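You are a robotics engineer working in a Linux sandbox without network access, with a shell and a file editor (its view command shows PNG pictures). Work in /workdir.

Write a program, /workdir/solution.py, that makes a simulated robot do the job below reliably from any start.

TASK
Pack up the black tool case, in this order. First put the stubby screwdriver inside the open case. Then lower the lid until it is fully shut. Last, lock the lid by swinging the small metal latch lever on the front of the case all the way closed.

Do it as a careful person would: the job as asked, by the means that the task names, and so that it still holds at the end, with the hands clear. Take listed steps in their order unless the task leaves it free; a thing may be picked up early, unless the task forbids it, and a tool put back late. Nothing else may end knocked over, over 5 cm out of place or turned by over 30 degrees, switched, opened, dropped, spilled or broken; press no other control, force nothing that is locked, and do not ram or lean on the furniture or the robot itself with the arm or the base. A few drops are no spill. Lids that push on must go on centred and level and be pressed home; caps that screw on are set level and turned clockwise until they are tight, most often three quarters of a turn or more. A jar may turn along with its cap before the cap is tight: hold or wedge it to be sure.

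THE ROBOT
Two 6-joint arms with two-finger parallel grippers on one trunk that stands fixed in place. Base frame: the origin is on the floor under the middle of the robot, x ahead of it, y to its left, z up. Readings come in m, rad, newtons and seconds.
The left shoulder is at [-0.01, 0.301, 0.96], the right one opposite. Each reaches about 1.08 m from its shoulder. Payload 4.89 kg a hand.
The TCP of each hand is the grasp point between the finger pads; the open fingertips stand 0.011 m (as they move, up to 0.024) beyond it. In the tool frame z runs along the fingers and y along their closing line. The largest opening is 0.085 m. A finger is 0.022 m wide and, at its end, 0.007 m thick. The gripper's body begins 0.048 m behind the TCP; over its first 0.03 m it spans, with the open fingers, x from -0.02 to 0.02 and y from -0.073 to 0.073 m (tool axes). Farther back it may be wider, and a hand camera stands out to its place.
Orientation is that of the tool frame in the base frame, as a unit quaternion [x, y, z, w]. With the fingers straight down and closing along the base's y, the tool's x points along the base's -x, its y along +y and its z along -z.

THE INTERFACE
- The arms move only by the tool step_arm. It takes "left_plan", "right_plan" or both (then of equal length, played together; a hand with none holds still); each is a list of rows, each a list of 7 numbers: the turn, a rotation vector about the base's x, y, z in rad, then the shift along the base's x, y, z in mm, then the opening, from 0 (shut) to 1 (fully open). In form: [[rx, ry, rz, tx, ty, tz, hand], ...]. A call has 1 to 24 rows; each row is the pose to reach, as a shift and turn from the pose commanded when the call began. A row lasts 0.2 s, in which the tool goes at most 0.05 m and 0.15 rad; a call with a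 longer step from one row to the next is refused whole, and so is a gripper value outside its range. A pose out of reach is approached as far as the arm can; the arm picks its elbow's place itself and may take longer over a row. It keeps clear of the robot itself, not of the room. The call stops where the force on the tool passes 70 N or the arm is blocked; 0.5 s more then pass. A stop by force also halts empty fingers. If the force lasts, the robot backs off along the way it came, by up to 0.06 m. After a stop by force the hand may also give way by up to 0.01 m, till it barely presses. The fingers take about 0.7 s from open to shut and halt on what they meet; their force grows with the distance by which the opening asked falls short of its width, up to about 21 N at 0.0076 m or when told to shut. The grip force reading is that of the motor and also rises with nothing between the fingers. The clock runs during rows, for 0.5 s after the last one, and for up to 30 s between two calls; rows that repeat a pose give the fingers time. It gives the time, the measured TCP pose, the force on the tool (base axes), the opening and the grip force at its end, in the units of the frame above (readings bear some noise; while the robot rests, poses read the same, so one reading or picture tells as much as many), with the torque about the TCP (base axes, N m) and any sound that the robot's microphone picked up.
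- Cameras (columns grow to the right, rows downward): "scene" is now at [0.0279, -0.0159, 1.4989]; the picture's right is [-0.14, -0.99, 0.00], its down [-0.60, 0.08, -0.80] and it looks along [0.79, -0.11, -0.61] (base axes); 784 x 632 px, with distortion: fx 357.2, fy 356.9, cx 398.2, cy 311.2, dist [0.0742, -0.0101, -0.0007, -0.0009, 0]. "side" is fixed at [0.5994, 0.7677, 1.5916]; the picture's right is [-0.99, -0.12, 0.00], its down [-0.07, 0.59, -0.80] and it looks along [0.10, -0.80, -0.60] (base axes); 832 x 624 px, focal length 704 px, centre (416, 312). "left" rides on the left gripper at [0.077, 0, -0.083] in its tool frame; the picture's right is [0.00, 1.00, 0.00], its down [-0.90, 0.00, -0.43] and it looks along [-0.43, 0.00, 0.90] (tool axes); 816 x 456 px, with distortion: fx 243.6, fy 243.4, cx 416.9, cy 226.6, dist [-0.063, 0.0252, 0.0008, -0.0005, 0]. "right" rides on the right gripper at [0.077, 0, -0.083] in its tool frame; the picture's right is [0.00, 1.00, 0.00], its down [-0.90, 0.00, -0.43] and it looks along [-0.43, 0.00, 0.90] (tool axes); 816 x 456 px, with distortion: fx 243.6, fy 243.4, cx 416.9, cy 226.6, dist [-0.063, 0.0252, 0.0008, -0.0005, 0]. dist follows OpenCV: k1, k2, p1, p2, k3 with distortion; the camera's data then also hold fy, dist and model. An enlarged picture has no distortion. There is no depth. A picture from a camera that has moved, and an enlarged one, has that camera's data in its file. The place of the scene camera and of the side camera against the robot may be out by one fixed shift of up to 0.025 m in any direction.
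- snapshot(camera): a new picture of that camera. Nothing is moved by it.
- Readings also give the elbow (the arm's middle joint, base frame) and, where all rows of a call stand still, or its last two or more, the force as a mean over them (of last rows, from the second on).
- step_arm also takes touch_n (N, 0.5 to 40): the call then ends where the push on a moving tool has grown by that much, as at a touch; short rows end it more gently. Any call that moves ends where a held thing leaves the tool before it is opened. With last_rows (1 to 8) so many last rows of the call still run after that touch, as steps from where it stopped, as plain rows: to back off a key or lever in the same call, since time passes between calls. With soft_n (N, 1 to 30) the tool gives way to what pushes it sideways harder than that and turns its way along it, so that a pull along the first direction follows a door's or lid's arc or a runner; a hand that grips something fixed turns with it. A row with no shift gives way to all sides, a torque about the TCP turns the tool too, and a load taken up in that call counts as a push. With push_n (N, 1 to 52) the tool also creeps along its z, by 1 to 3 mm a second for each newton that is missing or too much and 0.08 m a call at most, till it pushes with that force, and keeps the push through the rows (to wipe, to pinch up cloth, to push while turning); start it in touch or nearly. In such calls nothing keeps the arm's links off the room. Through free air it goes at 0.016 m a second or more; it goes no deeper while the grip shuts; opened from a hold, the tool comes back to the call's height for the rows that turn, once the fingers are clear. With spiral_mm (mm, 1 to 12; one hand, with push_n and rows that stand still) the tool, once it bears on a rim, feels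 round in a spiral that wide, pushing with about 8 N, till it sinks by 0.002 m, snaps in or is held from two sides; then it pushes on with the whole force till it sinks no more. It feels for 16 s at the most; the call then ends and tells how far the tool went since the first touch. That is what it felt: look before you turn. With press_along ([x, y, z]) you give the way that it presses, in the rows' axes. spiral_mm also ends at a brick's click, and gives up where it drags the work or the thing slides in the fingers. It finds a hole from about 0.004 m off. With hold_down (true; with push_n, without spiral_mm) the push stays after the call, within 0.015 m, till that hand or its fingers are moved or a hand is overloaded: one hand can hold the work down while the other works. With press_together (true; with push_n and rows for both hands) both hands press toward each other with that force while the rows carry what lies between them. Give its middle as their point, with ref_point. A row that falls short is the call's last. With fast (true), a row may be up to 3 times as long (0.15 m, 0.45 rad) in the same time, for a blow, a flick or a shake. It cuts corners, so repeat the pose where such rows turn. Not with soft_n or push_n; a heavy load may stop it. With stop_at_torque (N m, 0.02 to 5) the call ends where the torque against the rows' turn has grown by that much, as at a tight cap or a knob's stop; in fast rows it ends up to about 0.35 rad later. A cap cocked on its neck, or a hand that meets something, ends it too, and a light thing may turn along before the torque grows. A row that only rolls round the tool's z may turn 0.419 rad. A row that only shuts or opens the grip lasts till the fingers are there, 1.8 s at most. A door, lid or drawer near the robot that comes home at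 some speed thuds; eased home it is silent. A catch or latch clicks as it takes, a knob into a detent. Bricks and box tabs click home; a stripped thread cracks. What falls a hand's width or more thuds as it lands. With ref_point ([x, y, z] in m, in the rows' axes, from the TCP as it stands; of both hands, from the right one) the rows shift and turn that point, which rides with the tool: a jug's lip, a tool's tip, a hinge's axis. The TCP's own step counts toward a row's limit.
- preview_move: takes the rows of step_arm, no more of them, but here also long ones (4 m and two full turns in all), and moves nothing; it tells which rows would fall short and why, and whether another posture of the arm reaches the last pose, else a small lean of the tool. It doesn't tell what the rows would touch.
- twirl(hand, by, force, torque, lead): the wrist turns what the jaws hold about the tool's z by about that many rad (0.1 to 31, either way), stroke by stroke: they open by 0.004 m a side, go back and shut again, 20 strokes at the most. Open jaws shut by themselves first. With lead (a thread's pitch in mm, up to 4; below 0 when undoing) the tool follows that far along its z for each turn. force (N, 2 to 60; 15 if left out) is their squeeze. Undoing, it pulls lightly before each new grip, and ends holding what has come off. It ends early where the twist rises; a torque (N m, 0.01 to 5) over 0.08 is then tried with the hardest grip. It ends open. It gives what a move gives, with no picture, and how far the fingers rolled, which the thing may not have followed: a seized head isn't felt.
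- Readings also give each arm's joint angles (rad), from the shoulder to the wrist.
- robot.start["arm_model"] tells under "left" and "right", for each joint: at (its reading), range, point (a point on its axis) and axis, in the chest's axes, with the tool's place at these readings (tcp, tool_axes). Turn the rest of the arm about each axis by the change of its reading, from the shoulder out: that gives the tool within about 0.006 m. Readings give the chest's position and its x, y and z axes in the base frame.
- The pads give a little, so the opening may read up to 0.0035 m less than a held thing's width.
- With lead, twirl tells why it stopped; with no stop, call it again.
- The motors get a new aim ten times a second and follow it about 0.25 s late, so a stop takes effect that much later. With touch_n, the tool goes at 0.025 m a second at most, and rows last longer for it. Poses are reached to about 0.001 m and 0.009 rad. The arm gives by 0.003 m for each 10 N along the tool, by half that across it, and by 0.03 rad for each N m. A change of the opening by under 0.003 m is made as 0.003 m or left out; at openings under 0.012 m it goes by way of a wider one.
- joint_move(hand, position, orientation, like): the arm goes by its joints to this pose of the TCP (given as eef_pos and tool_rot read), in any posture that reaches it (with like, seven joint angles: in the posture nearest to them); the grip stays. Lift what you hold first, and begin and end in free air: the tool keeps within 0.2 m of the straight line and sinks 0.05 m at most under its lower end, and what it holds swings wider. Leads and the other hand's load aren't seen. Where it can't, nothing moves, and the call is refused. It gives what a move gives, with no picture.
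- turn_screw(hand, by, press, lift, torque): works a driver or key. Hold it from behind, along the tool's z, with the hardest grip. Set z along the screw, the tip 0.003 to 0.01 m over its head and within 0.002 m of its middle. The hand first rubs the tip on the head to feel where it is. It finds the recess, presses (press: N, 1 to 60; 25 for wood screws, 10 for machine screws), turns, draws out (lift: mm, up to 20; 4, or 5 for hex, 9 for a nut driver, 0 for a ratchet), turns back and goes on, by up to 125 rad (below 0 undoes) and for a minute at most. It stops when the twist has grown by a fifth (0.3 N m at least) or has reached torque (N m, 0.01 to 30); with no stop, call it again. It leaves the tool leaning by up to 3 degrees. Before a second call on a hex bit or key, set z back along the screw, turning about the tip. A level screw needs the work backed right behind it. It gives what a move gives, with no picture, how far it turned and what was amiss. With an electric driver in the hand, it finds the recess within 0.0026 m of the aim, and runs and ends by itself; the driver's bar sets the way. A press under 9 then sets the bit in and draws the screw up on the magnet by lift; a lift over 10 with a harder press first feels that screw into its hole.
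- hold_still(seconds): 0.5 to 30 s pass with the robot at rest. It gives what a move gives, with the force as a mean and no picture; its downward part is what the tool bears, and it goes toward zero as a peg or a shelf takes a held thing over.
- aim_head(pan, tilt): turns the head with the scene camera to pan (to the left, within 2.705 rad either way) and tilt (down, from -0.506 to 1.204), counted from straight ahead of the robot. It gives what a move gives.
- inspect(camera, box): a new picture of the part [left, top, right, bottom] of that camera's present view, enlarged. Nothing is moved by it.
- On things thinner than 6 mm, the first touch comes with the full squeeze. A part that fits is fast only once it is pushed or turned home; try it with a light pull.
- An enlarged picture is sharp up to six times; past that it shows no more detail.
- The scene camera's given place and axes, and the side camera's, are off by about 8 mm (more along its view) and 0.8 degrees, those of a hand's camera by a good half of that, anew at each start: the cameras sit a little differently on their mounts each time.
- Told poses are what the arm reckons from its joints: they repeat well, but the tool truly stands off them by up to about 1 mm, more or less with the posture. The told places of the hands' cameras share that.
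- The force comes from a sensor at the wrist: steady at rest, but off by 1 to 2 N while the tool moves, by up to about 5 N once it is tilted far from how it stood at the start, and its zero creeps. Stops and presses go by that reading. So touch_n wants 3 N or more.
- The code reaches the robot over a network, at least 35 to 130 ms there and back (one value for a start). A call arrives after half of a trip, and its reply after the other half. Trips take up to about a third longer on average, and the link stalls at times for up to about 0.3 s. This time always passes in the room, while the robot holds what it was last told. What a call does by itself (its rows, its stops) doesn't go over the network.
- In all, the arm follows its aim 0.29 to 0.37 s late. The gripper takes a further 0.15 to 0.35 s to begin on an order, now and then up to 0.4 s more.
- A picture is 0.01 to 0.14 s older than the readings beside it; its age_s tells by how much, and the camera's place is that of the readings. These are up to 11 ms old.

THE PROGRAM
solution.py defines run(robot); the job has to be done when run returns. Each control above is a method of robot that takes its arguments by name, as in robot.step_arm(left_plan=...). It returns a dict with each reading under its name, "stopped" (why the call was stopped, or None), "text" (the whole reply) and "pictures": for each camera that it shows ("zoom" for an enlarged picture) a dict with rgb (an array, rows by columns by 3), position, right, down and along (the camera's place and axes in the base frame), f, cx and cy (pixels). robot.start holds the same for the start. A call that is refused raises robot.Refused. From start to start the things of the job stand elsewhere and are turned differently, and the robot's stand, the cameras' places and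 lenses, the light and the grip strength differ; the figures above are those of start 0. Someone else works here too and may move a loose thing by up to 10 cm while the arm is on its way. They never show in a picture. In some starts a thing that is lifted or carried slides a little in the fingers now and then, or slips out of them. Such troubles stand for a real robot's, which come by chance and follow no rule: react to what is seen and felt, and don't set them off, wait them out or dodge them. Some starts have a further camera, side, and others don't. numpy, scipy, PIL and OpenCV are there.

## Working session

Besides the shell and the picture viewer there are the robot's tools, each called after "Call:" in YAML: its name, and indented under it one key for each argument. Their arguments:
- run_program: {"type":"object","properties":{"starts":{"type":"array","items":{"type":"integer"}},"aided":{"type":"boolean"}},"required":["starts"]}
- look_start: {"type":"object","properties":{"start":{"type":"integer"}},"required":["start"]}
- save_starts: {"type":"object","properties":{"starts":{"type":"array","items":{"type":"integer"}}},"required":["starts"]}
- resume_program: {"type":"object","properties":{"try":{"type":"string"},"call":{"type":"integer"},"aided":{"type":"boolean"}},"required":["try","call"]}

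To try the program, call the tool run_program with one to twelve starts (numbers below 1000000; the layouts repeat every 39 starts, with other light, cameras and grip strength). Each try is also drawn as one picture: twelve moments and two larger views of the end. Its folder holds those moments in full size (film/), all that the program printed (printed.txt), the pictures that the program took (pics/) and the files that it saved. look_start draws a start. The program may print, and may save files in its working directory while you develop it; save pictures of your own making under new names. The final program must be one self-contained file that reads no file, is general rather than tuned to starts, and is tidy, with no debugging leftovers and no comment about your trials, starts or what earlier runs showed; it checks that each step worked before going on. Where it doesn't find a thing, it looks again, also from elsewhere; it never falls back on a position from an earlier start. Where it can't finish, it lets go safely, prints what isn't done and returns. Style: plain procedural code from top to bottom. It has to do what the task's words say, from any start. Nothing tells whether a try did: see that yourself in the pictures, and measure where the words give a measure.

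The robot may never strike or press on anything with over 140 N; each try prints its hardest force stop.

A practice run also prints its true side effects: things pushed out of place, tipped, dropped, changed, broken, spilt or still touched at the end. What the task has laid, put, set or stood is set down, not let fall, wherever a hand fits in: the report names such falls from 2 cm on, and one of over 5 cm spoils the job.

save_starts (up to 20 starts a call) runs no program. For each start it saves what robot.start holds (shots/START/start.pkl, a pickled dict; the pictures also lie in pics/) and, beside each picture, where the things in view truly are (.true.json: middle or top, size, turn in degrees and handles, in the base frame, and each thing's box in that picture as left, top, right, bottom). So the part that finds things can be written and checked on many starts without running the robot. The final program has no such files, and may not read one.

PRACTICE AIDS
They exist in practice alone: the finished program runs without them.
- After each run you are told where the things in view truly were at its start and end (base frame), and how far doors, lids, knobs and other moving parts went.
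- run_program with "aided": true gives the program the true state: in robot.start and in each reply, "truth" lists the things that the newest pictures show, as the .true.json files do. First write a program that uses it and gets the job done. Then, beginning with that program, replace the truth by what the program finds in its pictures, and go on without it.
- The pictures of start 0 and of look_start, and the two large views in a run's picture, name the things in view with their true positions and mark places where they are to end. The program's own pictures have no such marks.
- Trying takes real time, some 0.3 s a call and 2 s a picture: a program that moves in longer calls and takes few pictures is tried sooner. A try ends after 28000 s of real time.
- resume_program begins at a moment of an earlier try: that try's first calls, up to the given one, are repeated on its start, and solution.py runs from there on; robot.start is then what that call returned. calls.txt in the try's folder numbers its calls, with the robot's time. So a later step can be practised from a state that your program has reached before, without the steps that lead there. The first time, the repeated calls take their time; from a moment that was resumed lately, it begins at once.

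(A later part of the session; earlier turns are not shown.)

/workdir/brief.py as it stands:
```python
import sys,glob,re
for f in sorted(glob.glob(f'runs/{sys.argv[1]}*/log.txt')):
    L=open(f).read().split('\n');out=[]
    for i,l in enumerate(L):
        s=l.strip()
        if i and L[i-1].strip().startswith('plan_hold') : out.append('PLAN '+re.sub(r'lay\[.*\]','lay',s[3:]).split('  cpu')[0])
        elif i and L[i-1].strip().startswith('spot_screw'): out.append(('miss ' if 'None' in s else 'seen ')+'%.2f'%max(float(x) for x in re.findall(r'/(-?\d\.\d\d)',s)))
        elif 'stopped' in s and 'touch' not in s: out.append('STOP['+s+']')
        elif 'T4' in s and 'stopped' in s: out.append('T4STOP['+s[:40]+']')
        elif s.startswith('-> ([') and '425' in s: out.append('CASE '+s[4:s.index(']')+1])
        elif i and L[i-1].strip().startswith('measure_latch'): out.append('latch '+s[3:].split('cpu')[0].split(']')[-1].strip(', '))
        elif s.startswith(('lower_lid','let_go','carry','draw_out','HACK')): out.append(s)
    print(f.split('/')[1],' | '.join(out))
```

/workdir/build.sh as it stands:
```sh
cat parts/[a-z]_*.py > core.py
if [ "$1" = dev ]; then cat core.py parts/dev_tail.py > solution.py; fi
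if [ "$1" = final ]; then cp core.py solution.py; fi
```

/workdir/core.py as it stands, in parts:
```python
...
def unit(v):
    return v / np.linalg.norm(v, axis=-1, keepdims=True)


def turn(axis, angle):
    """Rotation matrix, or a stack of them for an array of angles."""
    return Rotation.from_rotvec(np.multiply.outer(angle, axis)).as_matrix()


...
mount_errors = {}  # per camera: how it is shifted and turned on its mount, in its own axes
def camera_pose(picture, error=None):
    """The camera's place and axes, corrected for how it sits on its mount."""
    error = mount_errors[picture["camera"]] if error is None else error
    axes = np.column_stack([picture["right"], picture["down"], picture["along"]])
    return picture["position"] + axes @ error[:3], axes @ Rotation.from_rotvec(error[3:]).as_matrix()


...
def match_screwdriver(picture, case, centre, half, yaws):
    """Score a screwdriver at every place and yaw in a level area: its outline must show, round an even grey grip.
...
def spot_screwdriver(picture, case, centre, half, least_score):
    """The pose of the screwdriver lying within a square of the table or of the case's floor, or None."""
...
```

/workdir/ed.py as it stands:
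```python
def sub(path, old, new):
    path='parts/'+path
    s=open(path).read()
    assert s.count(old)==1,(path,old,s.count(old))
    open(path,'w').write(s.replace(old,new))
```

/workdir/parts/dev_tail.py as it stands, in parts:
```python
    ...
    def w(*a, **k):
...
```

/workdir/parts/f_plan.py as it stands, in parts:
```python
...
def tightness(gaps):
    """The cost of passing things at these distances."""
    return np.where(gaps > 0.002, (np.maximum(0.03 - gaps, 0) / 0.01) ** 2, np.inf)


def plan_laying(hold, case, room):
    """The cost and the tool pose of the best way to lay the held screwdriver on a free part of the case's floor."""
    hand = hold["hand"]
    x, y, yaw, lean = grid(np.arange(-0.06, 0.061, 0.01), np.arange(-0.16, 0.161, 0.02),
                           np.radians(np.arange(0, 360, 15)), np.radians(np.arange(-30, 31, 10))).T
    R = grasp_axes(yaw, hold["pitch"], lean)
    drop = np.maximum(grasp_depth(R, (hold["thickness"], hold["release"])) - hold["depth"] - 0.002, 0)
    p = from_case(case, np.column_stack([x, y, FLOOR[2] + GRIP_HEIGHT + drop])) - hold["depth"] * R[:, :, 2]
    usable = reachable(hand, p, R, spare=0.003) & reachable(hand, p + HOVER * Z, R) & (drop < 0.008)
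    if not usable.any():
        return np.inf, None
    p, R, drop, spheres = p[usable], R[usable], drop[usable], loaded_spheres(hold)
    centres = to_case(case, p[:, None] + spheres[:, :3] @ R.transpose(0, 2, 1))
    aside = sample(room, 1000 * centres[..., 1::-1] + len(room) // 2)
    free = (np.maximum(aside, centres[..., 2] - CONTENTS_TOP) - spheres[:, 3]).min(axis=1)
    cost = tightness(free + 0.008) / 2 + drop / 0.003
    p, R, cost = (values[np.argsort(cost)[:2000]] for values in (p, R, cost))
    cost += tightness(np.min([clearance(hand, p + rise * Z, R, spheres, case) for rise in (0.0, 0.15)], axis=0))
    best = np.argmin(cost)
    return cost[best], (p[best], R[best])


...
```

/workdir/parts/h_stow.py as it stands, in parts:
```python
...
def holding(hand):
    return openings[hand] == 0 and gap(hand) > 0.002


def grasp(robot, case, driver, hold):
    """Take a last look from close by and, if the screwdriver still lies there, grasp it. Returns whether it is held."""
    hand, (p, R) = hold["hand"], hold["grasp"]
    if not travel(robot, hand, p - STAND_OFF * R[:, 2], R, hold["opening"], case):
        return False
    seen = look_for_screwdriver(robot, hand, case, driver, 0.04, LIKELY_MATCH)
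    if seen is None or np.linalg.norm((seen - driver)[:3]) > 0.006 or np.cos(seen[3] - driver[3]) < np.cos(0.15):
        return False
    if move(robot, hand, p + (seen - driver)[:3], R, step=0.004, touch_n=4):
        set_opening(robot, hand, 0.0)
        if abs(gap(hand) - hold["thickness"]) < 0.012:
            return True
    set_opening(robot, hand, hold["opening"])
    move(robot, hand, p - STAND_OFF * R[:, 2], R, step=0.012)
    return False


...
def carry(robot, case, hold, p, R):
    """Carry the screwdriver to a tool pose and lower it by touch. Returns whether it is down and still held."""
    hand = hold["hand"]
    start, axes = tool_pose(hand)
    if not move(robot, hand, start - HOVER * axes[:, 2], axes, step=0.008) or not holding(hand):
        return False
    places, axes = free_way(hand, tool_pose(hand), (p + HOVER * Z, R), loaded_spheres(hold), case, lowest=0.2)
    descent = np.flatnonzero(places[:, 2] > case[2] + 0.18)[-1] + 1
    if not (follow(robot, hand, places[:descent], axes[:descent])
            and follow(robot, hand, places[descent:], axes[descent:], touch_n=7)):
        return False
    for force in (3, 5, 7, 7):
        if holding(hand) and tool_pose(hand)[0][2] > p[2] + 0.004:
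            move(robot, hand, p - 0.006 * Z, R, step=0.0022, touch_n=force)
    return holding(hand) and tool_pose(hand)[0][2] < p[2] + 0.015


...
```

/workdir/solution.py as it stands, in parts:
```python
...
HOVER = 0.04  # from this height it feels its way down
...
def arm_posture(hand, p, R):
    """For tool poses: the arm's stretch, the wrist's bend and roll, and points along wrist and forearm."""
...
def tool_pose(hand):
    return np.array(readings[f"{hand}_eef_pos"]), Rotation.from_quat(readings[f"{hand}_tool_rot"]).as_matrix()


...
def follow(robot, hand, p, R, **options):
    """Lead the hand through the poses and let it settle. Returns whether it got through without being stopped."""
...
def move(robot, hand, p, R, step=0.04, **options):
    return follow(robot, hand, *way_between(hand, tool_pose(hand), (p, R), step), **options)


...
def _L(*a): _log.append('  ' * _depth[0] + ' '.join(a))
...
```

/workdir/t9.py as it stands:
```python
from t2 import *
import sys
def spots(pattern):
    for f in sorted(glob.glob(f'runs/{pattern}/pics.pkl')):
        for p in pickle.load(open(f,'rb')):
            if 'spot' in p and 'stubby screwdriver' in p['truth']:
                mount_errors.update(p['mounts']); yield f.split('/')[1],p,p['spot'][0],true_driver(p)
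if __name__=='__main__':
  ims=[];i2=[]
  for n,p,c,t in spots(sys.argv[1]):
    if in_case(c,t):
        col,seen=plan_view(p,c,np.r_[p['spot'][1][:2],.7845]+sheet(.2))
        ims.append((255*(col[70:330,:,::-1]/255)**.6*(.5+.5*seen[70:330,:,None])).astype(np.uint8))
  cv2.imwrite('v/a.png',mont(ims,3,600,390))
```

```bash
cd /workdir && python3 brief.py 012 | sed 's/depth[0-9]* //g; s/ lay lean[-0-9]*//g' && for s in 9 20 32 0 18 11; do echo == $s; grep -B3 -A5 'draw_out' runs/012_start$s/log.txt | grep 'TRUTH\| L \| R ' | sed "s/TRUTH \['stubby screwdriver',//" | cut -c1-110 | awk '{$1=$1};1' | grep -v 'w 0.06[78]'; done
```

```text
012_start0 CASE [ 0.9689 -0.1508  0.76   -0.0009  1.3963] | seen 0.59 | seen 0.51 | PLAN left/ends pitch-20 lean0 skew83 cost-99.8 | seen 0.52 | draw_out | let_go | seen 0.49 | PLAN left/ends pitch50 lean0 skew-83 cost-98.4 | seen 0.51 | draw_out | let_go | seen 0.59 | PLAN left/grip pitch30 lean0 skew-0 cost1.1 | seen 0.58 | carry | let_go | seen 0.49
012_start11 CASE [ 0.821  -0.1519  0.7599 -0.0023  1.3948] | seen 0.59 | seen 0.59 | PLAN left/ends pitch-20 lean0 skew83 cost-99.8 | seen 0.62 | draw_out | let_go | seen 0.44 | PLAN left/ends pitch50 lean0 skew-83 cost-98.4 | seen 0.53 | draw_out | let_go | seen 0.57 | PLAN left/grip pitch0 lean0 skew-0 cost0.0 | seen 0.53 | carry | let_go | seen 0.40
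012_start18 CASE [ 0.9194 -0.151   0.7597 -0.001   1.3959] | seen 0.59 | seen 0.54 | PLAN left/ends pitch-20 lean0 skew83 cost-99.8 | seen 0.55 | draw_out | let_go | seen 0.45 | PLAN left/ends pitch50 lean0 skew-83 cost-98.4 | miss 0.20 | seen 0.64 | PLAN left/ends pitch50 lean0 skew-83 cost-98.4 | seen 0.59 | draw_out | let_go | seen 0.48 | PLAN left/grip pitch-30 lean0 skew-0 cost0.5 | seen 0.36 | seen 0.47 | PLAN left/grip pitch30 lean0 skew-0 cost6.3 | seen 0.43 | carry | carry | STOP[253.0 L 24  [0.9739 0.2409 1.0401] F [1.8, 0.5, -2.6] w 0.0 stopped in row 19 (left hand): the held thing left the tool {'heard': 'thud'}] | seen 0.54 | PLAN left/grip pitch30 lean0 skew-10 cost1.6 | seen 0.54 | carry | STOP[301.0 L 24  [0.9321 0.1958 0.9345] F [2.5, 2.7, -0.9] w 0.0 stopped in row 4 (left hand): the held thing left the tool] | seen 0.61 | PLAN left/grip pitch30 lean0 skew0 cost1.1 | seen 0.55 | carry | STOP[324.6 L 24  [0.9431 0.1684 1.04  ] F [2.6, 2.2, -1.8] w 0.0 stopped in row 7 (left hand): the held thing left the tool {'heard': 'thud'}] | seen 0.57 | PLAN left/ends pitch40 lean-8 skew-65 cost21.2 | seen 0.56 | draw_out | let_go | seen 0.48 | PLAN left/grip pitch0 lean16 skew-2 cost5.7 | seen 0.53 | carry | let_go | seen 0.53
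012_start20 CASE [ 0.8687 -0.0501  0.7605  0.0033  1.3963] | seen 0.46 | seen 0.56 | PLAN left/ends pitch-20 lean0 skew-83 cost-99.8 | seen 0.59 | T4STOP[120.7 L 23 T4 [0.9758 0.231  0.8039] F [] | seen 0.57 | PLAN left/ends pitch-20 lean0 skew-83 cost-99.8 | seen 0.51 | draw_out | let_go | seen 0.61 | PLAN left/ends pitch50 lean0 skew83 cost-98.4 | seen 0.51 | draw_out | let_go | seen 0.72 | PLAN left/grip pitch0 lean0 skew-0 cost0.0 | seen 0.72 | carry | let_go | seen 0.53
012_start32 CASE [ 0.9193 -0.1496  0.7603  0.      1.3977] | seen 0.45 | seen 0.53 | PLAN left/ends pitch-20 lean0 skew-83 cost-99.8 | seen 0.52 | draw_out | let_go | seen 0.52 | PLAN left/ends pitch50 lean-4 skew87 cost-98.2 | seen 0.56 | draw_out | let_go | seen 0.51 | PLAN left/grip pitch30 lean0 skew0 cost1.1 | seen 0.61 | carry | let_go | seen 0.52
012_start9 CASE [ 0.9204 -0.1504  0.76    0.0005  1.3969] | seen 0.44 | seen 0.49 | PLAN left/ends pitch-20 lean0 skew78 cost-99.0 | seen 0.55 | seen 0.58 | PLAN left/ends pitch40 lean0 skew-83 cost-98.7 | seen 0.67 | draw_out | let_go | seen 0.45 | PLAN left/ends pitch50 lean0 skew-83 cost-98.4 | seen 0.59 | draw_out | let_go | seen 0.58 | PLAN left/grip pitch30 lean0 skew0 cost1.1 | seen 0.62 | carry | let_go | seen 0.47
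== 9
48.0, 22, [[1.043, 0.118, 0.776]]]
160.5 L 3 [1.0368 0.1304 0.7925] F [2.0, 0.7, -1.2] w 0.0524
48.0, 22, [[0.995, 0.157, 0.776]]]
164.5 L 16 T5 [0.989 0.1693 0.7926] F [2.4, 0.1, -1.8] w 0.0524
48.0, 22, [[0.995, 0.158, 0.776]]]
47.0, 22, [[0.996, 0.158, 0.776]]]
188.4 L 3 [0.9884 0.1713 0.7906] F [2.3, 1.0, -1.0] w 0.0524
47.0, 22, [[0.949, 0.198, 0.776]]]
192.5 L 16 T5 [0.9409 0.2119 0.7907] F [2.5, 0.1, 1.4] w 0.0524
== 20
-177.0, 0, [[0.924, 0.206, 0.776]]]
143.8 L 3 [0.9181 0.2124 0.7969] F [-0.6, 0.6, 1.2] w 0.0518
-177.0, 1, [[0.921, 0.267, 0.776]]]
147.9 L 16 T5 [0.9155 0.2732 0.7968] F [-0.6, -1.5, 2.3] w 0.0518
-177.0, 0, [[0.921, 0.267, 0.776]]]
-177.0, 0, [[0.921, 0.267, 0.776]]]
177.3 L 3 [0.9151 0.2828 0.7906] F [-0.9, 0.6, 1.3] w 0.0526
-176.0, 1, [[0.918, 0.327, 0.776]]]
181.4 L 16 T5 [0.9121 0.3426 0.7907] F [-0.9, 0.7, 1.1] w 0.0526
-176.0, 0, [[0.918, 0.327, 0.776]]]
== 32
-103.0, 0, [[1.027, 0.203, 0.776]]]
123.2 L 3 [1.0218 0.1978 0.7965] F [-0.5, 1.7, 1.2] w 0.0524
-103.0, 0, [[0.966, 0.218, 0.776]]]
127.2 L 16 T5 [0.961 0.2134 0.7964] F [0.9, 1.5, 2.1] w 0.0524
-103.0, 0, [[0.967, 0.22, 0.776]]]
155.4 L 3 [0.9496 0.2168 0.7915] F [-1.6, 1.6, 3.3] w 0.0521
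-103.0, 1, [[0.906, 0.231, 0.776]]]
159.4 L 16 T5 [0.8888 0.2288 0.7913] F [-0.8, 2.3, 3.2] w 0.0521
-103.0, 0, [[0.906, 0.231, 0.776]]]
== 0
115.1 L 23 T4 [0.975 0.2201 0.7958] F [-1.8, 0.7, -0.5] w 0.0724
117.1 L 3 [0.975 0.2203 0.7959] F [-1.7, 0.4, -0.8] w 0.0524
59.0, 0, [[0.924, 0.247, 0.776]]]
121.1 L 16 T5 [0.9223 0.2536 0.7962] F [-1.6, 0.5, -1.7] w 0.0524
59.0, 0, [[0.924, 0.247, 0.776]]]
60.0, 0, [[0.924, 0.247, 0.776]]]
155.2 L 3 [0.9133 0.2603 0.7906] F [-2.5, 1.2, -1.9] w 0.0521
60.0, 1, [[0.873, 0.278, 0.776]]]
159.2 L 16 T5 [0.8615 0.2916 0.7906] F [-1.1, 1.3, 0.1] w 0.0521
60.0, 0, [[0.873, 0.279, 0.776]]]
== 18
23.0, 0, [[0.998, 0.251, 0.776]]]
113.4 L 3 [1.0007 0.2587 0.7954] F [-0.3, -0.7, -1.5] w 0.0524
23.0, 0, [[0.977, 0.309, 0.776]]]
117.3 L 16 T5 [0.9795 0.3174 0.796 ] F [-1.3, -0.6, -1.9] w 0.0524
23.0, 0, [[0.977, 0.309, 0.776]]]
20.0, 22, [[1.011, 0.25, 0.776]]]
161.6 L 3 [1.0097 0.2666 0.7904] F [-0.9, -1.5, -1.1] w 0.0524
19.0, 20, [[0.989, 0.299, 0.776]]]
165.2 L 16 T5 [0.9869 0.3194 0.7931] F [-1.6, -0.4, -2.7] w 0.0513 stopped in row 15 (left hand): touch
19.0, 22, [[0.99, 0.298, 0.776]]]
66.0, 22, [[1.044, 0.098, 0.776]]]
348.0 L 3 [1.0333 0.1099 0.7947] F [0.9, -0.2, -3.4] w 0.0524
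64.0, 22, [[0.992, 0.13, 0.777]]]
351.9 L 16 T5 [0.9799 0.1425 0.796 ] F [1.9, -2.6, -0.5] w 0.0519
== 11
61.0, 0, [[0.952, 0.166, 0.776]]]
121.8 L 3 [0.9503 0.1734 0.7961] F [-1.9, 0.7, -0.4] w 0.0525
61.0, 0, [[0.899, 0.195, 0.776]]]
125.9 L 16 T5 [0.8973 0.2021 0.7964] F [-0.7, 0.6, -0.2] w 0.0525
59.0, 2, [[0.9, 0.195, 0.776]]]
155.8 L 3 [0.8898 0.2063 0.7909] F [-4.7, 1.9, 1.1] w 0.0525
59.0, 1, [[0.846, 0.225, 0.776]]]
159.8 L 16 T5 [0.8357 0.2369 0.7908] F [-3.4, 0.0, 1.3] w 0.0525
59.0, 0, [[0.845, 0.225, 0.776]]]
```

```bash
cd /workdir && awk '/^ *20[0-9]\.[0-9] /{f=1} f' runs/012_start18/log.txt | sed "s/TRUTH \['stubby screwdriver',//" | cut -c1-140 | grep -v 'spot_screwdriver (\|fit_case (' | head -75
```

```text
    200.4 L 24  [0.9297 0.3112 0.9242] F [1.0, -0.1, -1.8] w 0.0583  
    204.4 L 17  [0.9462 0.2828 0.8567] F [2.7, 0.8, -2.2] w 0.0583  
    -> [0.9911 0.2991 0.7762 0.384 ] 0.00/0.43 0.00/0.13 0.00/0.26 cpu 1.3
    211.0 L 23 T4 [0.9849 0.2969 0.7871] F [2.2, 0.5, -2.2] w 0.0583  
    212.9 L 3  [0.9848 0.2969 0.7874] F [2.2, 0.3, -2.3] w 0.0361  
  -> True  cpu 1.6
  carry 
     14.0, 18, [[0.972, 0.293, 0.79]]]
    214.9 L 7  [0.9656 0.2909 0.8216] F [2.5, 1.0, -4.2] w 0.0323  
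     115.0, 54, [[0.971, 0.112, 1.018]]]
    220.5 L 24  [0.9488 0.1206 1.0395] F [1.6, 0.6, -3.6] w 0.0323  
     -61.0, 32, [[0.939, -0.113, 1.01]]]
    226.0 L 24  [ 0.9268 -0.1072  1.0394] F [0.7, -0.9, -4.4] w 0.0323  
     -49.0, 21, [[0.933, -0.133, 0.942]]]
    227.8 L 6  [ 0.9249 -0.1263  0.9722] F [0.8, -1.3, -3.8] w 0.0323  
     -49.0, 18, [[0.93, -0.131, 0.804]]]
    234.3 L 6 T7 [ 0.9248 -0.1268  0.8356] F [0.3, -0.7, -2.8] w 0.0323  
     -49.0, 18, [[0.929, -0.131, 0.784]]]
    237.0 L 23 T3 [ 0.9245 -0.1263  0.816 ] F [-0.2, 0.0, -1.8] w 0.0323 stopped in row 11 (left hand): touch 
    238.2 L 15 T5 [ 0.9245 -0.1263  0.8159] F [0.2, 0.3, -1.6] w 0.0323 stopped in row 3 (left hand): touch 
    239.6 L 15 T7 [ 0.9245 -0.1262  0.8158] F [0.9, 0.0, -2.2] w 0.0323 stopped in row 4 (left hand): touch 
     -49.0, 18, [[0.93, -0.131, 0.784]]]
    240.9 L 14 T7 [ 0.9248 -0.126   0.8159] F [0.4, -0.8, -0.9] w 0.0323 stopped in row 4 (left hand): touch 
  -> False  cpu 0.3
  carry 
     -49.0, 18, [[0.916, -0.117, 0.819]]]
    243.2 L 8  [ 0.9112 -0.1121  0.85  ] F [0.1, -0.5, -4.2] w 0.0323  
     -169.0, 64, [[0.967, 0.064, 1.017]]]
    248.8 L 24  [0.943  0.0676 1.0399] F [1.2, -0.5, -3.9] w 0.0319  
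     66.0, 22, [[0.992, 0.214, 0.776]]]
    253.0 L 24  [0.9739 0.2409 1.0401] F [1.8, 0.5, -2.6] w 0.0 stopped in row 19 (left hand): the held thing left the tool {'heard': 'thud'
  -> False  cpu 0.3
  find_screwdriver 
    256.1 L 7  [0.8974 0.2089 1.0339] F [1.0, 0.7, -1.1] w 0.0851  
    -> [0.9909 0.2149 0.7762 1.1519] 0.00/0.54 0.00/0.31 0.00/0.14 cpu 2.9
  -> [0.9909 0.2149 0.7762 1.1519]  cpu 3.0
  measure_case 
    264.6 L 24  [0.4496 0.6197 1.2502] F [-0.6, 0.6, -0.9] w 0.0851  
    265.4 L 1  [0.4498 0.6196 1.2501] F [-0.6, 0.0, -1.2] w 0.0851  
    270.0 R 14  [ 0.7157 -0.4023  1.1374] F [-0.6, 1.0, -2.2] w 0.0851  
    273.7 R 14  [ 0.62   -0.2666  1.1339] F [0.3, 1.0, -2.9] w 0.0851  
    -> ([ 0.9194 -0.1516  0.7597 -0.0013  1.395 ], 0.8988)  cpu 1.4
  -> True  cpu 1.9
  plan_hold 
  -> left/grip pitch30 lean0 skew-10 depth13 cost1.6 lay[ 0.9248 -0.127   0.7955] lean0  cpu 0.6
  grasp 
    280.8 R 21  [ 0.4501 -0.6196  1.2498] F [0.3, 0.2, 0.1] w 0.0851  
    286.9 L 24  [0.9423 0.195  0.8736] F [2.0, 1.8, -1.2] w 0.0581  
    288.3 L 4  [0.9644 0.1761 0.8567] F [2.2, 1.7, -1.3] w 0.0581  
    -> [0.9919 0.2169 0.7762 1.1868] 0.00/0.54 0.00/0.29 0.00/0.12 cpu 1.7
    295.3 L 23 T4 [0.9886 0.2119 0.7873] F [2.6, 1.9, -1.7] w 0.0581  
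     64.0, 20, [[0.991, 0.216, 0.776]]]
    297.1 L 3  [0.9886 0.2123 0.7876] F [2.3, 2.0, -1.6] w 0.0372  
  -> True  cpu 1.9
  carry 
     64.0, 20, [[0.979, 0.199, 0.811]]]
    299.4 L 8  [0.9771 0.195  0.8221] F [2.3, 1.5, -2.0] w 0.0372  
     46.0, 22, [[0.961, 0.192, 0.776]]]
    301.0 L 24  [0.9321 0.1958 0.9345] F [2.5, 2.7, -0.9] w 0.0 stopped in row 4 (left hand): the held thing left the tool 
  -> False  cpu 0.3
  find_screwdriver 
    304.3 L 8  [0.8553 0.1636 1.0341] F [0.7, 0.5, -1.3] w 0.0847  
    -> [0.9611 0.1918 0.7762 0.8378] 0.00/0.61 0.00/0.13 0.00/0.11 cpu 3.0
  -> [0.9611 0.1918 0.7762 0.8378]  cpu 3.2
  plan_hold 
  -> left/grip pitch30 lean0 skew0 depth13 cost1.1 lay[ 0.9248 -0.127   0.7955] lean0  cpu 1.2
  grasp 
    311.6 L 9  [0.9298 0.1571 0.8563] F [2.2, 1.9, -1.4] w 0.0581  
    -> [0.9611 0.1938 0.7762 0.8378] 0.00/0.55 0.00/0.51 0.00/0.32 cpu 1.7
    318.6 L 23 T4 [0.9568 0.1889 0.7878] F [2.6, 2.2, -2.0] w 0.0581  
     46.0, 19, [[0.96, 0.193, 0.776]]]
    320.2 L 3  [0.9567 0.1888 0.7879] F [3.1, 1.6, -0.9] w 0.0352  
  -> True  cpu 1.8
  carry 
     46.0, 19, [[0.947, 0.178, 0.811]]]
```

```bash
cd /workdir && sh build.sh dev; cat > t20.py <<'EOF'
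from t9 import *
from multiprocessing import Pool
S=[]
for pat in sys.argv[1:]:
  for n,p,c,t in spots(pat+'*'):
    if n.startswith('011'): c=c+[.09,0,0,0,0]
    if p['spot'][2]<.05 and np.abs(t[:2]-p['spot'][1][:2]).max()<.01: S.append((n,p,c,t))
def job(i):
    n,p,c,t=S[i];mount_errors.update(p['mounts'])
    b=spot_screwdriver(p,c,p['spot'][1],.04,0.)
    s,q=match_screwdriver(p,c,b[:3],.002,[b[3]])
    sight=unit(t[:3]-camera_pose(p)[0])@turn(Z,t[3]);w=lambda a:np.degrees((a+np.pi)%(2*np.pi)-np.pi)
    o=p['spot'][1]
    return (np.degrees(np.arcsin(sight[0])),'%s %d sight %s score %.2f err %s %.0f | over %s %.0f'%(n,p['n'],np.degrees(np.arcsin(sight[:2])).round(),s.max(),((b-t)[:3]@turn(Z,t[3]))[:2]*1000,w(b[3]-t[3]),((o-t)[:3]@turn(Z,t[3]))[:2]*1000,w(o[3]-t[3])))
if __name__=='__main__':
    for r in sorted(Pool(2).map(job,range(len(S)))): print(r[1])
EOF
OMP_NUM_THREADS=1 python3 t20.py 008 009 012
```

```text
009_start33 10 sight [-48.  17.] score 0.67 err [-5.8  1.4] -1 | over [ 1.2 -0.4] -1
009_start19 10 sight [-42.   9.] score 0.71 err [-3.5 -0.5] -1 | over [0.1 0.1] -1
009_start35 10 sight [-33.   0.] score 0.56 err [-1.7  0.7] -1 | over [1.4 0.2] -1
008_start20 12 sight [-25.  11.] score 0.57 err [-0.9  2.2] -1 | over [-0.1  1. ] -3
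012_start20 16 sight [-24.  -1.] score 0.72 err [-1.9  1.5] 0 | over [0.  0.4] 0
008_start9 10 sight [-23. -16.] score 0.57 err [-2.2 -0.8] -1 | over [ 0.7 -0.8] 3
012_start18 29 sight [-22. -13.] score 0.53 err [-1.7  1.3] 2 | over [0.9 0.3] 2
008_start32 10 sight [-19.  21.] score 0.51 err [-1.6  1. ] -3 | over [-0.2 -0.7] -5
012_start9 10 sight [ -9. -42.] score 0.55 err [-2.3 -1.1] 1 | over [ 1.2 -0.4] -1
012_start32 14 sight [-7. -1.] score 0.61 err [0.1 0.4] -1 | over [-0.9  0.2] -1
009_start8 12 sight [-6.  1.] score 0.50 err [0.9 0.6] 0 | over [-0.3 -1.3] 2
012_start32 12 sight [-5. 29.] score 0.57 err [-0.8  1.4] -3 | over [-1.6  0.2] -1
012_start18 10 sight [ -4. -42.] score 0.55 err [-1.5 -0.5] 1 | over [0.6 1.9] -1
009_start17 10 sight [-3. -1.] score 0.54 err [-1.2  0.4] 0 | over [-0.2  0.4] -2
009_start17 12 sight [-3. -1.] score 0.68 err [ 0.2 -0.1] 2 | over [-0.7  1. ] 0
012_start0 12 sight [ -3. -26.] score 0.50 err [ 0.8 -0.3] 1 | over [-0.6 -0. ] -1
012_start20 10 sight [-2. 42.] score 0.59 err [2.  1.7] -2 | over [ 0.8 -0.1] 0
012_start20 12 sight [-2. 42.] score 0.49 err [0.9 0.4] -1 | over [0.9 0.4] -1
012_start11 12 sight [ -2. -27.] score 0.53 err [ 0.2 -3.6] 1 | over [-0.4 -0.5] -1
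012_start11 10 sight [ -2. -42.] score 0.62 err [-1.3 -1.9] 3 | over [-1.8 -1. ] -1
012_start0 10 sight [ -1. -44.] score 0.53 err [-0.1 -1.6] 1 | over [0.6 1.2] -1
012_start9 12 sight [ -1. -17.] score 0.66 err [ 1.2 -2.1] 4 | over [0.6 0. ] 2
012_start9 14 sight [ -1. -27.] score 0.59 err [ 1.2 -2.5] 2 | over [ 1.3 -1.1] 2
012_start20 14 sight [-1. 27.] score 0.51 err [0.2 0.9] 1 | over [1.2 0.8] -1
012_start32 10 sight [ 0. 41.] score 0.52 err [-0.1  3.4] -3 | over [0.6 0.4] -1
012_start18 14 sight [  1. -29.] score 0.59 err [ 0.6 -2.7] 3 | over [-0.6 -0.1] 1
012_start18 27 sight [  2. -21.] score 0.56 err [ 0.3 -2.2] 2 | over [-0.  1.] 2
009_start0 10 sight [ 5. -1.] score 0.53 err [1.8 1.4] -1 | over [0.9 0.8] 1
012_start9 16 sight [5. 0.] score 0.62 err [2.1 0.4] 1 | over [ 1.3 -0.3] 1
012_start0 14 sight [ 5. -1.] score 0.58 err [0.7 0.5] 0 | over [0.7 0.5] 0
009_start8 10 sight [ 6. -0.] score 0.62 err [ 1.6 -1.1] -1 | over [ 0.6 -1. ] -1
009_start18 14 sight [7. 3.] score 0.46 err [2.6 0. ] 3 | over [ 1.2 -0.4] 3
009_start18 16 sight [8. 2.] score 0.50 err [2.1 1.1] 0 | over [-0.1  1. ] 0
012_start18 18 sight [8. 2.] score 0.43 err [1.4 0.7] 3 | over [-0.2 -0.9] -1
012_start18 25 sight [8. 2.] score 0.55 err [1.4 1.2] 2 | over [-0.1 -0.2] 2
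012_start18 23 sight [8. 0.] score 0.54 err [2.6 1.3] 2 | over [0.4 1.4] 0
009_start18 12 sight [8. 3.] score 0.45 err [1.7 0.4] 0 | over [-0.9 -0.5] 2
009_start35 12 sight [12.  1.] score 0.48 err [ 2.5 -0.2] 1 | over [-0.5 -0.7] 1
008_start20 10 sight [17. 21.] score 0.57 err [1.8 0.8] 0 | over [0.9 1.9] -3
009_start37 10 sight [24. -1.] score 0.66 err [3.1 0.2] -1 | over [3.1 0.2] -1
012_start11 14 sight [24.  0.] score 0.53 err [ 0.1 -0.5] -1 | over [ 0.6 -1.4] -1
008_start0 12 sight [ 24. -11.] score 0.65 err [ 2.7 -0.7] -5 | over [ 0.5 -0.8] -2
009_start2 12 sight [24. -4.] score 0.48 err [1.7 0.4] -1 | over [ 0.4 -0.3] -1
009_start14 10 sight [25.  1.] score 0.55 err [ 1.5 -0.3] -1 | over [-1.2 -1.9] 1
008_start1 10 sight [25. -1.] score 0.51 err [ 1.7 -0.5] 0 | over [ 0.7 -0.5] -3
008_start0 10 sight [25. -8.] score 0.56 err [1.7 1. ] -1 | over [ 1.4 -0.3] 4
008_start23 12 sight [27. 14.] score 0.58 err [-0.4  1.6] -1 | over [-1.4  1.5] -7
009_start4 10 sight [33.  0.] score 0.50 err [1.2 0. ] 1 | over [1.4 1. ] 1
009_start4 12 sight [33. -3.] score 0.56 err [-0.4 -0.3] 3 | over [0.6 0.7] 5
009_start15 10 sight [ 49. -16.] score 0.50 err [-0.8 -0.5] 1 | over [-0.5  1.7] -1
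012_start18 16 sight [53. -3.] score 0.37 err [2.4 0.6] 11 | over [-0.1 -0.6] -1
```

```bash
cd /workdir && python3 - <<'EOF'
from ed import sub
sub('h_stow.py','''    if seen is None or np.linalg.norm((seen - driver)[:3]) > 0.006 or np.cos(seen[3] - driver[3]) < np.cos(0.15):
        return False
    if move(robot, hand, p + (seen - driver)[:3], R, step=0.004, touch_n=4):
''','''    if seen is None or np.linalg.norm((seen - driver)[:3]) > 0.01 or np.cos(seen[3] - driver[3]) < np.cos(0.26):
        return False
    if move(robot, hand, p + (seen - driver)[:3] / 2, R, step=0.004, touch_n=4):
''')
sub('h_stow.py','''    if not (follow(robot, hand, places[:descent], axes[:descent])
            and follow(robot, hand, places[descent:], axes[descent:], touch_n=7)):
        return False
''','''    if follow(robot, hand, places[:descent], axes[:descent]):
        follow(robot, hand, places[descent:], axes[descent:], touch_n=7)
    if np.linalg.norm(tool_pose(hand)[0] - p) > HOVER + 0.02:
        return False
''')
sub('h_stow.py','''    return holding(hand) and tool_pose(hand)[0][2] < p[2] + 0.015
''','''    return holding(hand)
''')
sub('f_plan.py','''    cost = tightness(free + 0.008) / 2 + drop / 0.003
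''','''    rolling = np.abs(arm_posture(hand, p, R)["roll"] - arm_posture(hand, *hold["grasp"])["roll"])
    cost = tightness(free + 0.008) / 2 + drop / 0.003 + rolling / 3
''')
EOF
sh build.sh dev; export OMP_NUM_THREADS=1 OPENBLAS_NUM_THREADS=1; python3 t8.py $(seq 0 19) > o1 & python3 t8.py $(seq 20 38) > o2; wait; cat o1 o2 | sed 's/\[[^]]*\] \[[^]]*\] //' ; cat >> solution.py <<'EOF'
def _hack(name, d):
    fn = globals()[name]
    def w(robot, case, *a):
        case[:2] += d; _L('HACK', str(d))
        return fn(robot, case, *a)
    globals()[name] = w
_hack('stow_screwdriver', [-0.09, 0.0]); _hack('shut_lid', [-0.04, 0.07]); _hack('lock_latch', [-0.05, 0.06])
EOF
```

```text
0 left grip pitch  30 lean   0 depth 13 clr  47 cost 1.1 | lay [-2.3  8.6] lean  10 clr 9 cost 8.3 | way 51 20 0 back -2 1.8
1 left grip pitch -10 lean   0 depth 11 clr 125 cost 0.1 | lay [-0.   2.2] lean   0 clr 33 cost 0.4 | way 18 35 0 back -3 0.8
2 left grip pitch   0 lean  -4 depth 11 clr  36 cost 0.3 | lay [0. 2.] lean   0 clr 30 cost 0.3 | way 18 23 0 back -3 0.5
3 left grip pitch -20 lean   0 depth 12 clr 145 cost 0.5 | lay [0.8 2.4] lean   0 clr 37 cost 0.6 | way 18 37 0 back -2 2.0
4 right grip pitch -10 lean   0 depth 11 clr  69 cost 0.1 | lay [1.9 1.9] lean   0 clr 33 cost 0.4 | way 17 33 0 back -15 1.4
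5 left grip pitch  30 lean   0 depth 13 clr 133 cost 1.1 | lay [0.5 2.5] lean   0 clr 28 cost 1.3 | way 18 36 0 back -2 2.5
6 left grip pitch -20 lean   0 depth 12 clr 145 cost 0.5 | lay [-0.1  2.4] lean   0 clr 29 cost 0.4 | way 18 35 0 back -2 1.6
7 left grip pitch -10 lean   0 depth 11 clr 125 cost 0.1 | lay [-0.   2.2] lean   0 clr 33 cost 0.4 | way 18 31 0 back -2 0.9
8 left grip pitch  30 lean   0 depth 13 clr 217 cost 1.1 | lay [-2.3  8.6] lean  10 clr 9 cost 7.4 | way 19 20 0 back -12 2.3
9 left grip pitch   0 lean  16 depth 15 clr  17 cost 8.7 | lay [0.5 2.5] lean  30 clr 29 cost 2.1 | way 15 30 0 back -3 0.6
10 left grip pitch   0 lean   0 depth 9 clr  69 cost 0.0 | lay [0. 2.] lean   0 clr 30 cost 0.4 | way 19 23 0 back -3 0.4
11 left grip pitch   0 lean   4 depth 11 clr  55 cost 0.3 | lay [-0.1  2.1] lean  10 clr 42 cost 0.4 | way 18 44 0 back -3 0.4
12 left grip pitch  10 lean   0 depth 11 clr  31 cost 0.6 | lay [-1.   3.8] lean   0 clr 29 cost 0.8 | way 25 22 0 back -3 1.1
13 left grip pitch -10 lean   0 depth 11 clr 282 cost 0.1 | lay [-0.   2.2] lean   0 clr 33 cost 0.3 | way 22 23 0 back -0 0.8
14 left grip pitch -10 lean   0 depth 11 clr 272 cost 0.1 | lay [-0.   2.2] lean   0 clr 33 cost 0.2 | way 21 35 0 back -13 0.7
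15 left grip pitch -30 lean   0 depth 13 clr  29 cost 3.1 | lay [0.8 2.6] lean   0 clr 35 cost 0.3 | way 15 30 0 back -4 0.5
16 left grip pitch -20 lean   0 depth 12 clr 145 cost 0.5 | lay [-0.1  2.4] lean   0 clr 29 cost 0.4 | way 18 35 0 back -2 1.3
17 left grip pitch  20 lean   0 depth 12 clr 108 cost 0.5 | lay [-3.2 10.4] lean  10 clr 12 cost 5.9 | way 16 22 0 back -3 2.2
18 left grip pitch -30 lean   0 depth 13 clr 102 cost 1.1 | lay [0.7 4.6] lean   0 clr 29 cost 1.9 | way 22 32 0 back -3 1.3
19 left grip pitch -20 lean   0 depth 12 clr  23 cost 1.7 | lay [-0.1  2.4] lean   0 clr 29 cost 0.2 | way 15 31 0 back -3 0.4
20 left grip pitch   0 lean -12 depth 14 clr  15 cost 8.4 | lay [-0.2  3.9] lean  10 clr 30 cost 0.5 | way 22 24 0 back -3 0.7
21 left grip pitch -20 lean   0 depth 12 clr  83 cost 0.5 | lay [-0.1  2.4] lean   0 clr 29 cost 0.8 | way 30 35 0 back -3 1.0
22 left grip pitch   0 lean   0 depth 9 clr 181 cost 0.0 | lay [0. 2.] lean   0 clr 30 cost 0.5 | way 20 23 0 back -7 0.4
23 left grip pitch  30 lean   0 depth 13 clr 133 cost 1.1 | lay [-2.3  8.6] lean  10 clr 9 cost 7.2 | way 16 20 0 back -2 1.7
24 left grip pitch  30 lean   0 depth 13 clr 123 cost 1.1 | lay [-0.2  2.6] lean   0 clr 25 cost 0.5 | way 18 32 0 back -4 1.9
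25 left grip pitch -10 lean   0 depth 11 clr 125 cost 0.1 | lay [-0.   2.2] lean   0 clr 33 cost 0.4 | way 18 35 0 back -3 0.9
26 left grip pitch -10 lean   0 depth 11 clr 125 cost 0.1 | lay [-0.   2.2] lean   0 clr 33 cost 0.4 | way 18 31 0 back -2 0.9
27 left grip pitch -20 lean   0 depth 12 clr 145 cost 0.5 | lay [-0.1  2.4] lean   0 clr 29 cost 0.4 | way 18 35 0 back -2 1.4
28 left grip pitch -10 lean   0 depth 11 clr 125 cost 0.1 | lay [-0.   2.2] lean   0 clr 33 cost 0.4 | way 18 28 0 back -2 1.0
29 left grip pitch -10 lean   0 depth 11 clr 125 cost 0.1 | lay [-0.   4.2] lean   0 clr 33 cost 0.8 | way 17 35 0 back -2 1.9
30 left grip pitch -10 lean   0 depth 11 clr  38 cost 0.1 | lay [-0.   2.2] lean   0 clr 33 cost 0.3 | way 16 35 0 back -10 0.4
31 left grip pitch -10 lean   0 depth 11 clr 125 cost 0.1 | lay [-0.   2.2] lean   0 clr 33 cost 0.4 | way 18 35 0 back -3 1.0
32 left grip pitch   0 lean  20 depth 17 clr  91 cost 10.1 | lay [-1.4  6.4] lean  20 clr 21 cost 1.5 | way 17 25 0 back -3 1.2
33 left grip pitch -30 lean   0 depth 13 clr  21 cost 4.2 | lay [0.8 2.6] lean   0 clr 33 cost 0.3 | way 15 37 0 back -9 0.4
34 left grip pitch -10 lean   0 depth 11 clr  38 cost 0.1 | lay [-0.   2.2] lean   0 clr 33 cost 0.8 | way 21 35 0 back -3 1.2
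35 left grip pitch -10 lean   0 depth 11 clr 203 cost 0.1 | lay [-0.   2.2] lean   0 clr 33 cost 0.4 | way 23 35 0 back -3 0.4
36 left grip pitch -10 lean   0 depth 11 clr 125 cost 0.1 | lay [-0.   2.2] lean   0 clr 33 cost 0.4 | way 18 35 0 back -3 0.9
37 left grip pitch   0 lean   0 depth 9 clr 230 cost 0.0 | lay [0. 2.] lean   0 clr 30 cost 0.5 | way 21 23 0 back -16 0.6
38 left grip pitch -20 lean   0 depth 12 clr 145 cost 0.5 | lay [0.8 2.4] lean   0 clr 37 cost 0.6 | way 18 37 0 back -2 2.0
```

Call:
run_program:
  starts: [1,14,19,21]
  aided: true

```text
start 1: the program ran to its end; ended at 460 s after 183 calls; force stops 0; side effects: none; picture: runs/013_start1/film.png
truly, at the start (base frame, m): stubby screwdriver middle [0.75, 0.2, 0.776], turned -90.0 degrees; tool case top [0.77, -0.15, 0.768], turned -90.0 degrees; tool case lid middle [0.893, -0.15, 1.001], turned to 80.0 degrees (shut 0.0, open 105.0); tool case latch middle [0.643, -0.319, 0.858], turned to 80.0 degrees (shut 0.0, open 80.0)
truly, at the end (base frame, m): stubby screwdriver middle [0.733, -0.111, 0.784], turned -133.0 degrees; tool case top [0.77, -0.15, 0.768], turned -90.0 degrees; tool case lid middle [0.769, -0.15, 0.907], turned to -0.0 degrees (shut 0.0, open 105.0); tool case latch middle [0.643, -0.319, 0.858], turned to 80.0 degrees (shut 0.0, open 80.0)
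truly, parts that move: tool case lid turns from 0 (shut) to 105 (open) degrees: 80 at the start, -0 to 80.1 on the way, -0 at the end; tool case latch turns from 0 (shut) to 80 (open) degrees: 80 at the start, 80 to 80 on the way, 80 at the end
Not done: the latch is not closed.

start 14: the program ran to its end; ended at 434 s after 167 calls; force stops 0; side effects: none; picture: runs/013_start14/film.png
truly, at the start (base frame, m): stubby screwdriver middle [0.728, 0.491, 0.776], turned 131.0 degrees; tool case top [0.87, -0.05, 0.768], turned -90.0 degrees; tool case lid middle [0.993, -0.05, 1.001], turned to 80.0 degrees (shut 0.0, open 105.0); tool case latch middle [0.743, -0.219, 0.858], turned to 80.0 degrees (shut 0.0, open 80.0)
truly, at the end (base frame, m): stubby screwdriver middle [0.856, 0.017, 0.784], turned 105.0 degrees; tool case top [0.87, -0.05, 0.768], turned -90.0 degrees; tool case lid middle [0.869, -0.05, 0.907], turned to -0.0 degrees (shut 0.0, open 105.0); tool case latch middle [0.743, -0.22, 0.858], turned to 80.0 degrees (shut 0.0, open 80.0)
truly, parts that move: tool case lid turns from 0 (shut) to 105 (open) degrees: 80 at the start, 0 to 80.4 on the way, -0 at the end; tool case latch turns from 0 (shut) to 80 (open) degrees: 80 at the start, 80 to 80 on the way, 80 at the end
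Not done: the latch is not closed.

start 19: the program ran to its end; ended at 436 s after 174 calls; force stops 0; side effects: none; picture: runs/013_start19/film.png
truly, at the start (base frame, m): stubby screwdriver middle [0.79, 0.18, 0.776], turned 115.0 degrees; tool case top [0.77, -0.1, 0.768], turned -90.0 degrees; tool case lid middle [0.893, -0.1, 1.001], turned to 80.0 degrees (shut 0.0, open 105.0); tool case latch middle [0.643, -0.269, 0.858], turned to 80.0 degrees (shut 0.0, open 80.0)
truly, at the end (base frame, m): stubby screwdriver middle [0.759, -0.054, 0.784], turned 115.0 degrees; tool case top [0.77, -0.1, 0.768], turned -90.0 degrees; tool case lid middle [0.769, -0.1, 0.907], turned to -0.0 degrees (shut 0.0, open 105.0); tool case latch middle [0.643, -0.269, 0.858], turned to 80.0 degrees (shut 0.0, open 80.0)
truly, parts that move: tool case lid turns from 0 (shut) to 105 (open) degrees: 80 at the start, -0 to 80.3 on the way, -0 at the end; tool case latch turns from 0 (shut) to 80 (open) degrees: 80 at the start, 80 to 80 on the way, 80 at the end
Not done: the latch is not closed.

start 21: the program ran to its end; ended at 513 s after 196 calls; force stops 0; side effects: none; picture: runs/013_start21/film.png
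truly, at the start (base frame, m): stubby screwdriver middle [0.986, 0.348, 0.776], turned -115.0 degrees; tool case top [0.92, -0.05, 0.768], turned -90.0 degrees; tool case lid middle [1.043, -0.05, 1.001], turned to 80.0 degrees (shut 0.0, open 105.0); tool case latch middle [0.793, -0.219, 0.858], turned to 80.0 degrees (shut 0.0, open 80.0)
truly, at the end (base frame, m): stubby screwdriver middle [0.88, -0.005, 0.784], turned -134.0 degrees; tool case top [0.92, -0.05, 0.768], turned -90.0 degrees; tool case lid middle [0.919, -0.05, 0.907], turned to -0.0 degrees (shut 0.0, open 105.0); tool case latch middle [0.793, -0.219, 0.858], turned to 80.0 degrees (shut 0.0, open 80.0)
truly, parts that move: tool case lid turns from 0 (shut) to 105 (open) degrees: 80 at the start, -0 to 80.1 on the way, -0 at the end; tool case latch turns from 0 (shut) to 80 (open) degrees: 80 at the start, 80 to 80 on the way, 80 at the end
Not done: the latch is not closed.
```

```bash
cd /workdir && python3 brief.py 013 | sed 's/depth[0-9]* //g; s/ lay lean[-0-9]*//g'; for s in 1 14 19 21; do sed -n '/^lock_latch/,$p' runs/013_start$s/log.txt | grep -- '->' | cut -c1-90 | head -12; done; grep -h 'T7' runs/013*/log.txt | cut -c1-120
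```

```text
013_start1 CASE [ 0.769  -0.1517  0.76   -0.0019  1.3981] | HACK [-0.09, 0.0] | seen 0.58 | seen 0.51 | PLAN left/grip pitch0 lean0 skew0 cost0.0 | seen 0.51 | carry | carry | let_go | seen 0.50 | PLAN left/grip pitch0 lean0 skew0 cost0.0 | seen 0.52 | seen 0.57 | PLAN left/grip pitch0 lean0 skew0 cost0.0 | seen 0.56 | carry | let_go | seen 0.45 | HACK [-0.04, 0.07] | lower_lid | lower_lid | HACK [-0.05, 0.06] | latch 1.1694) | latch 1.3265) | latch 1.2741) | latch 1.3265)
013_start14 CASE [ 0.8707 -0.0498  0.7604  0.0015  1.3957] | HACK [-0.09, 0.0] | seen 0.56 | seen 0.66 | PLAN left/grip pitch0 lean0 skew0 cost0.0 | seen 0.55 | carry | STOP[109.1 L 7  [0.7468 0.4706 0.8253] F [-1.0, 0.3, -0.3] w 0.0128 stopped in row 6 (left hand): the held thing left the tool] | carry | seen 0.62 | PLAN left/grip pitch0 lean0 skew0 cost0.0 | seen 0.59 | carry | let_go | seen 0.56 | HACK [-0.04, 0.07] | lower_lid | lower_lid | HACK [-0.05, 0.06] | latch 1.0123) | latch 0.9948) | latch 1.2741) | latch 0.9948)
013_start19 CASE [ 0.7716 -0.0999  0.76    0.0016  1.395 ] | HACK [-0.09, 0.0] | seen 0.38 | seen 0.58 | PLAN left/grip pitch-20 lean0 skew-10 cost1.6 | seen 0.70 | carry | carry | let_go | seen 0.52 | PLAN left/grip pitch-20 lean0 skew-10 cost1.0 | seen 0.69 | carry | let_go | seen 0.48 | HACK [-0.04, 0.07] | lower_lid | lower_lid | HACK [-0.05, 0.06] | latch 1.1519) | latch 1.2043) | latch 1.1519) | latch 1.2566)
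013_start21 CASE [ 0.9187 -0.049   0.7598  0.0004  1.3982] | HACK [-0.09, 0.0] | seen 0.56 | seen 0.65 | PLAN left/grip pitch-10 lean0 skew-10 cost0.6 | seen 0.60 | seen 0.44 | PLAN left/grip pitch0 lean0 skew0 cost0.0 | seen 0.52 | carry | STOP[151.3 L 16  [0.8082 0.35   0.9459] F [-0.4, 0.0, -0.3] w 0.0 stopped in row 5 (left hand): the held thing left the tool] | seen 0.53 | PLAN left/grip pitch0 lean0 skew0 cost0.0 | seen 0.49 | carry | carry | let_go | seen 0.58 | PLAN left/grip pitch-10 lean0 skew0 cost0.1 | seen 0.57 | carry | let_go | seen 0.54 | HACK [-0.04, 0.07] | lower_lid | lower_lid | HACK [-0.05, 0.06] | latch 1.2741) | latch 1.1694) | latch 1.1868) | latch 1.2566)
  -> ([-0.122 -0.142  0.095], 1.1694)  cpu 0.6
  -> None  cpu 0.1
  -> ([-0.122  -0.1345  0.095 ], 1.3265)  cpu 0.5
  -> None  cpu 0.1
  -> ([-0.122 -0.136  0.094], 1.2741)  cpu 1.0
  -> None  cpu 0.1
  -> ([-0.122  -0.134   0.0955], 1.3265)  cpu 1.0
-> False  cpu 3.8
  -> ([-0.122  -0.1485  0.087 ], 1.0123)  cpu 1.0
  -> None  cpu 0.1
  -> ([-0.122 -0.144  0.095], 0.9948)  cpu 1.0
  -> None  cpu 0.1
  -> ([-0.122 -0.146  0.084], 1.2741)  cpu 0.7
  -> None  cpu 0.1
  -> ([-0.122 -0.144  0.095], 0.9948)  cpu 0.7
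-> False  cpu 4.1
  -> ([-0.122  -0.143   0.0955], 1.1519)  cpu 1.1
  -> None  cpu 0.1
  -> ([-0.122  -0.1415  0.0975], 1.2043)  cpu 0.7
  -> None  cpu 0.1
  -> ([-0.122  -0.1435  0.0955], 1.1519)  cpu 0.6
  -> None  cpu 0.1
  -> ([-0.122  -0.149   0.0845], 1.2566)  cpu 0.7
-> False  cpu 3.9
  -> ([-0.122 -0.138  0.1  ], 1.2741)  cpu 0.7
  -> None  cpu 0.1
  -> ([-0.122  -0.1415  0.095 ], 1.1694)  cpu 0.7
  -> None  cpu 0.1
  -> ([-0.122  -0.141   0.0955], 1.1868)  cpu 0.9
  -> None  cpu 0.1
  -> ([-0.122  -0.1385  0.099 ], 1.2566)  cpu 0.6
-> False  cpu 3.5
    115.9 L 6 T7 [ 0.6542 -0.0913  0.9055] F [0.0, 0.5, 0.9] w 0.0355 stopped in row 2 (left hand): touch 
    128.9 L 7 T7 [0.7498 0.2253 0.8256] F [-0.5, -0.1, -0.2] w 0.0355  
    216.2 L 6 T7 [ 0.7493 -0.0928  0.8333] F [-0.4, 0.0, -0.5] w 0.0355  
    185.4 L 6 T7 [ 0.8612 -0.0092  0.8339] F [-0.5, 0.0, -0.3] w 0.0344  
    111.5 L 6 T7 [ 0.6638 -0.0757  0.9072] F [0.6, 0.1, 0.2] w 0.0372 stopped in row 3 (left hand): touch 
    125.3 L 7 T7 [0.7999 0.1596 0.8278] F [-0.5, -0.1, -0.9] w 0.0372  
    189.2 L 6 T7 [ 0.7705 -0.0755  0.8361] F [-0.1, 0.4, -0.6] w 0.038  
    180.8 L 6 T7 [0.8034 0.011  0.9044] F [-0.4, 0.1, 1.8] w 0.0352 stopped in row 3 (left hand): touch 
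    193.6 L 6 T7 [0.8751 0.3848 0.8253] F [-0.1, -0.3, -0.3] w 0.0337  
    259.1 L 6 T7 [0.9001 0.0134 0.8373] F [-0.1, 0.0, -0.1] w 0.0352  
```

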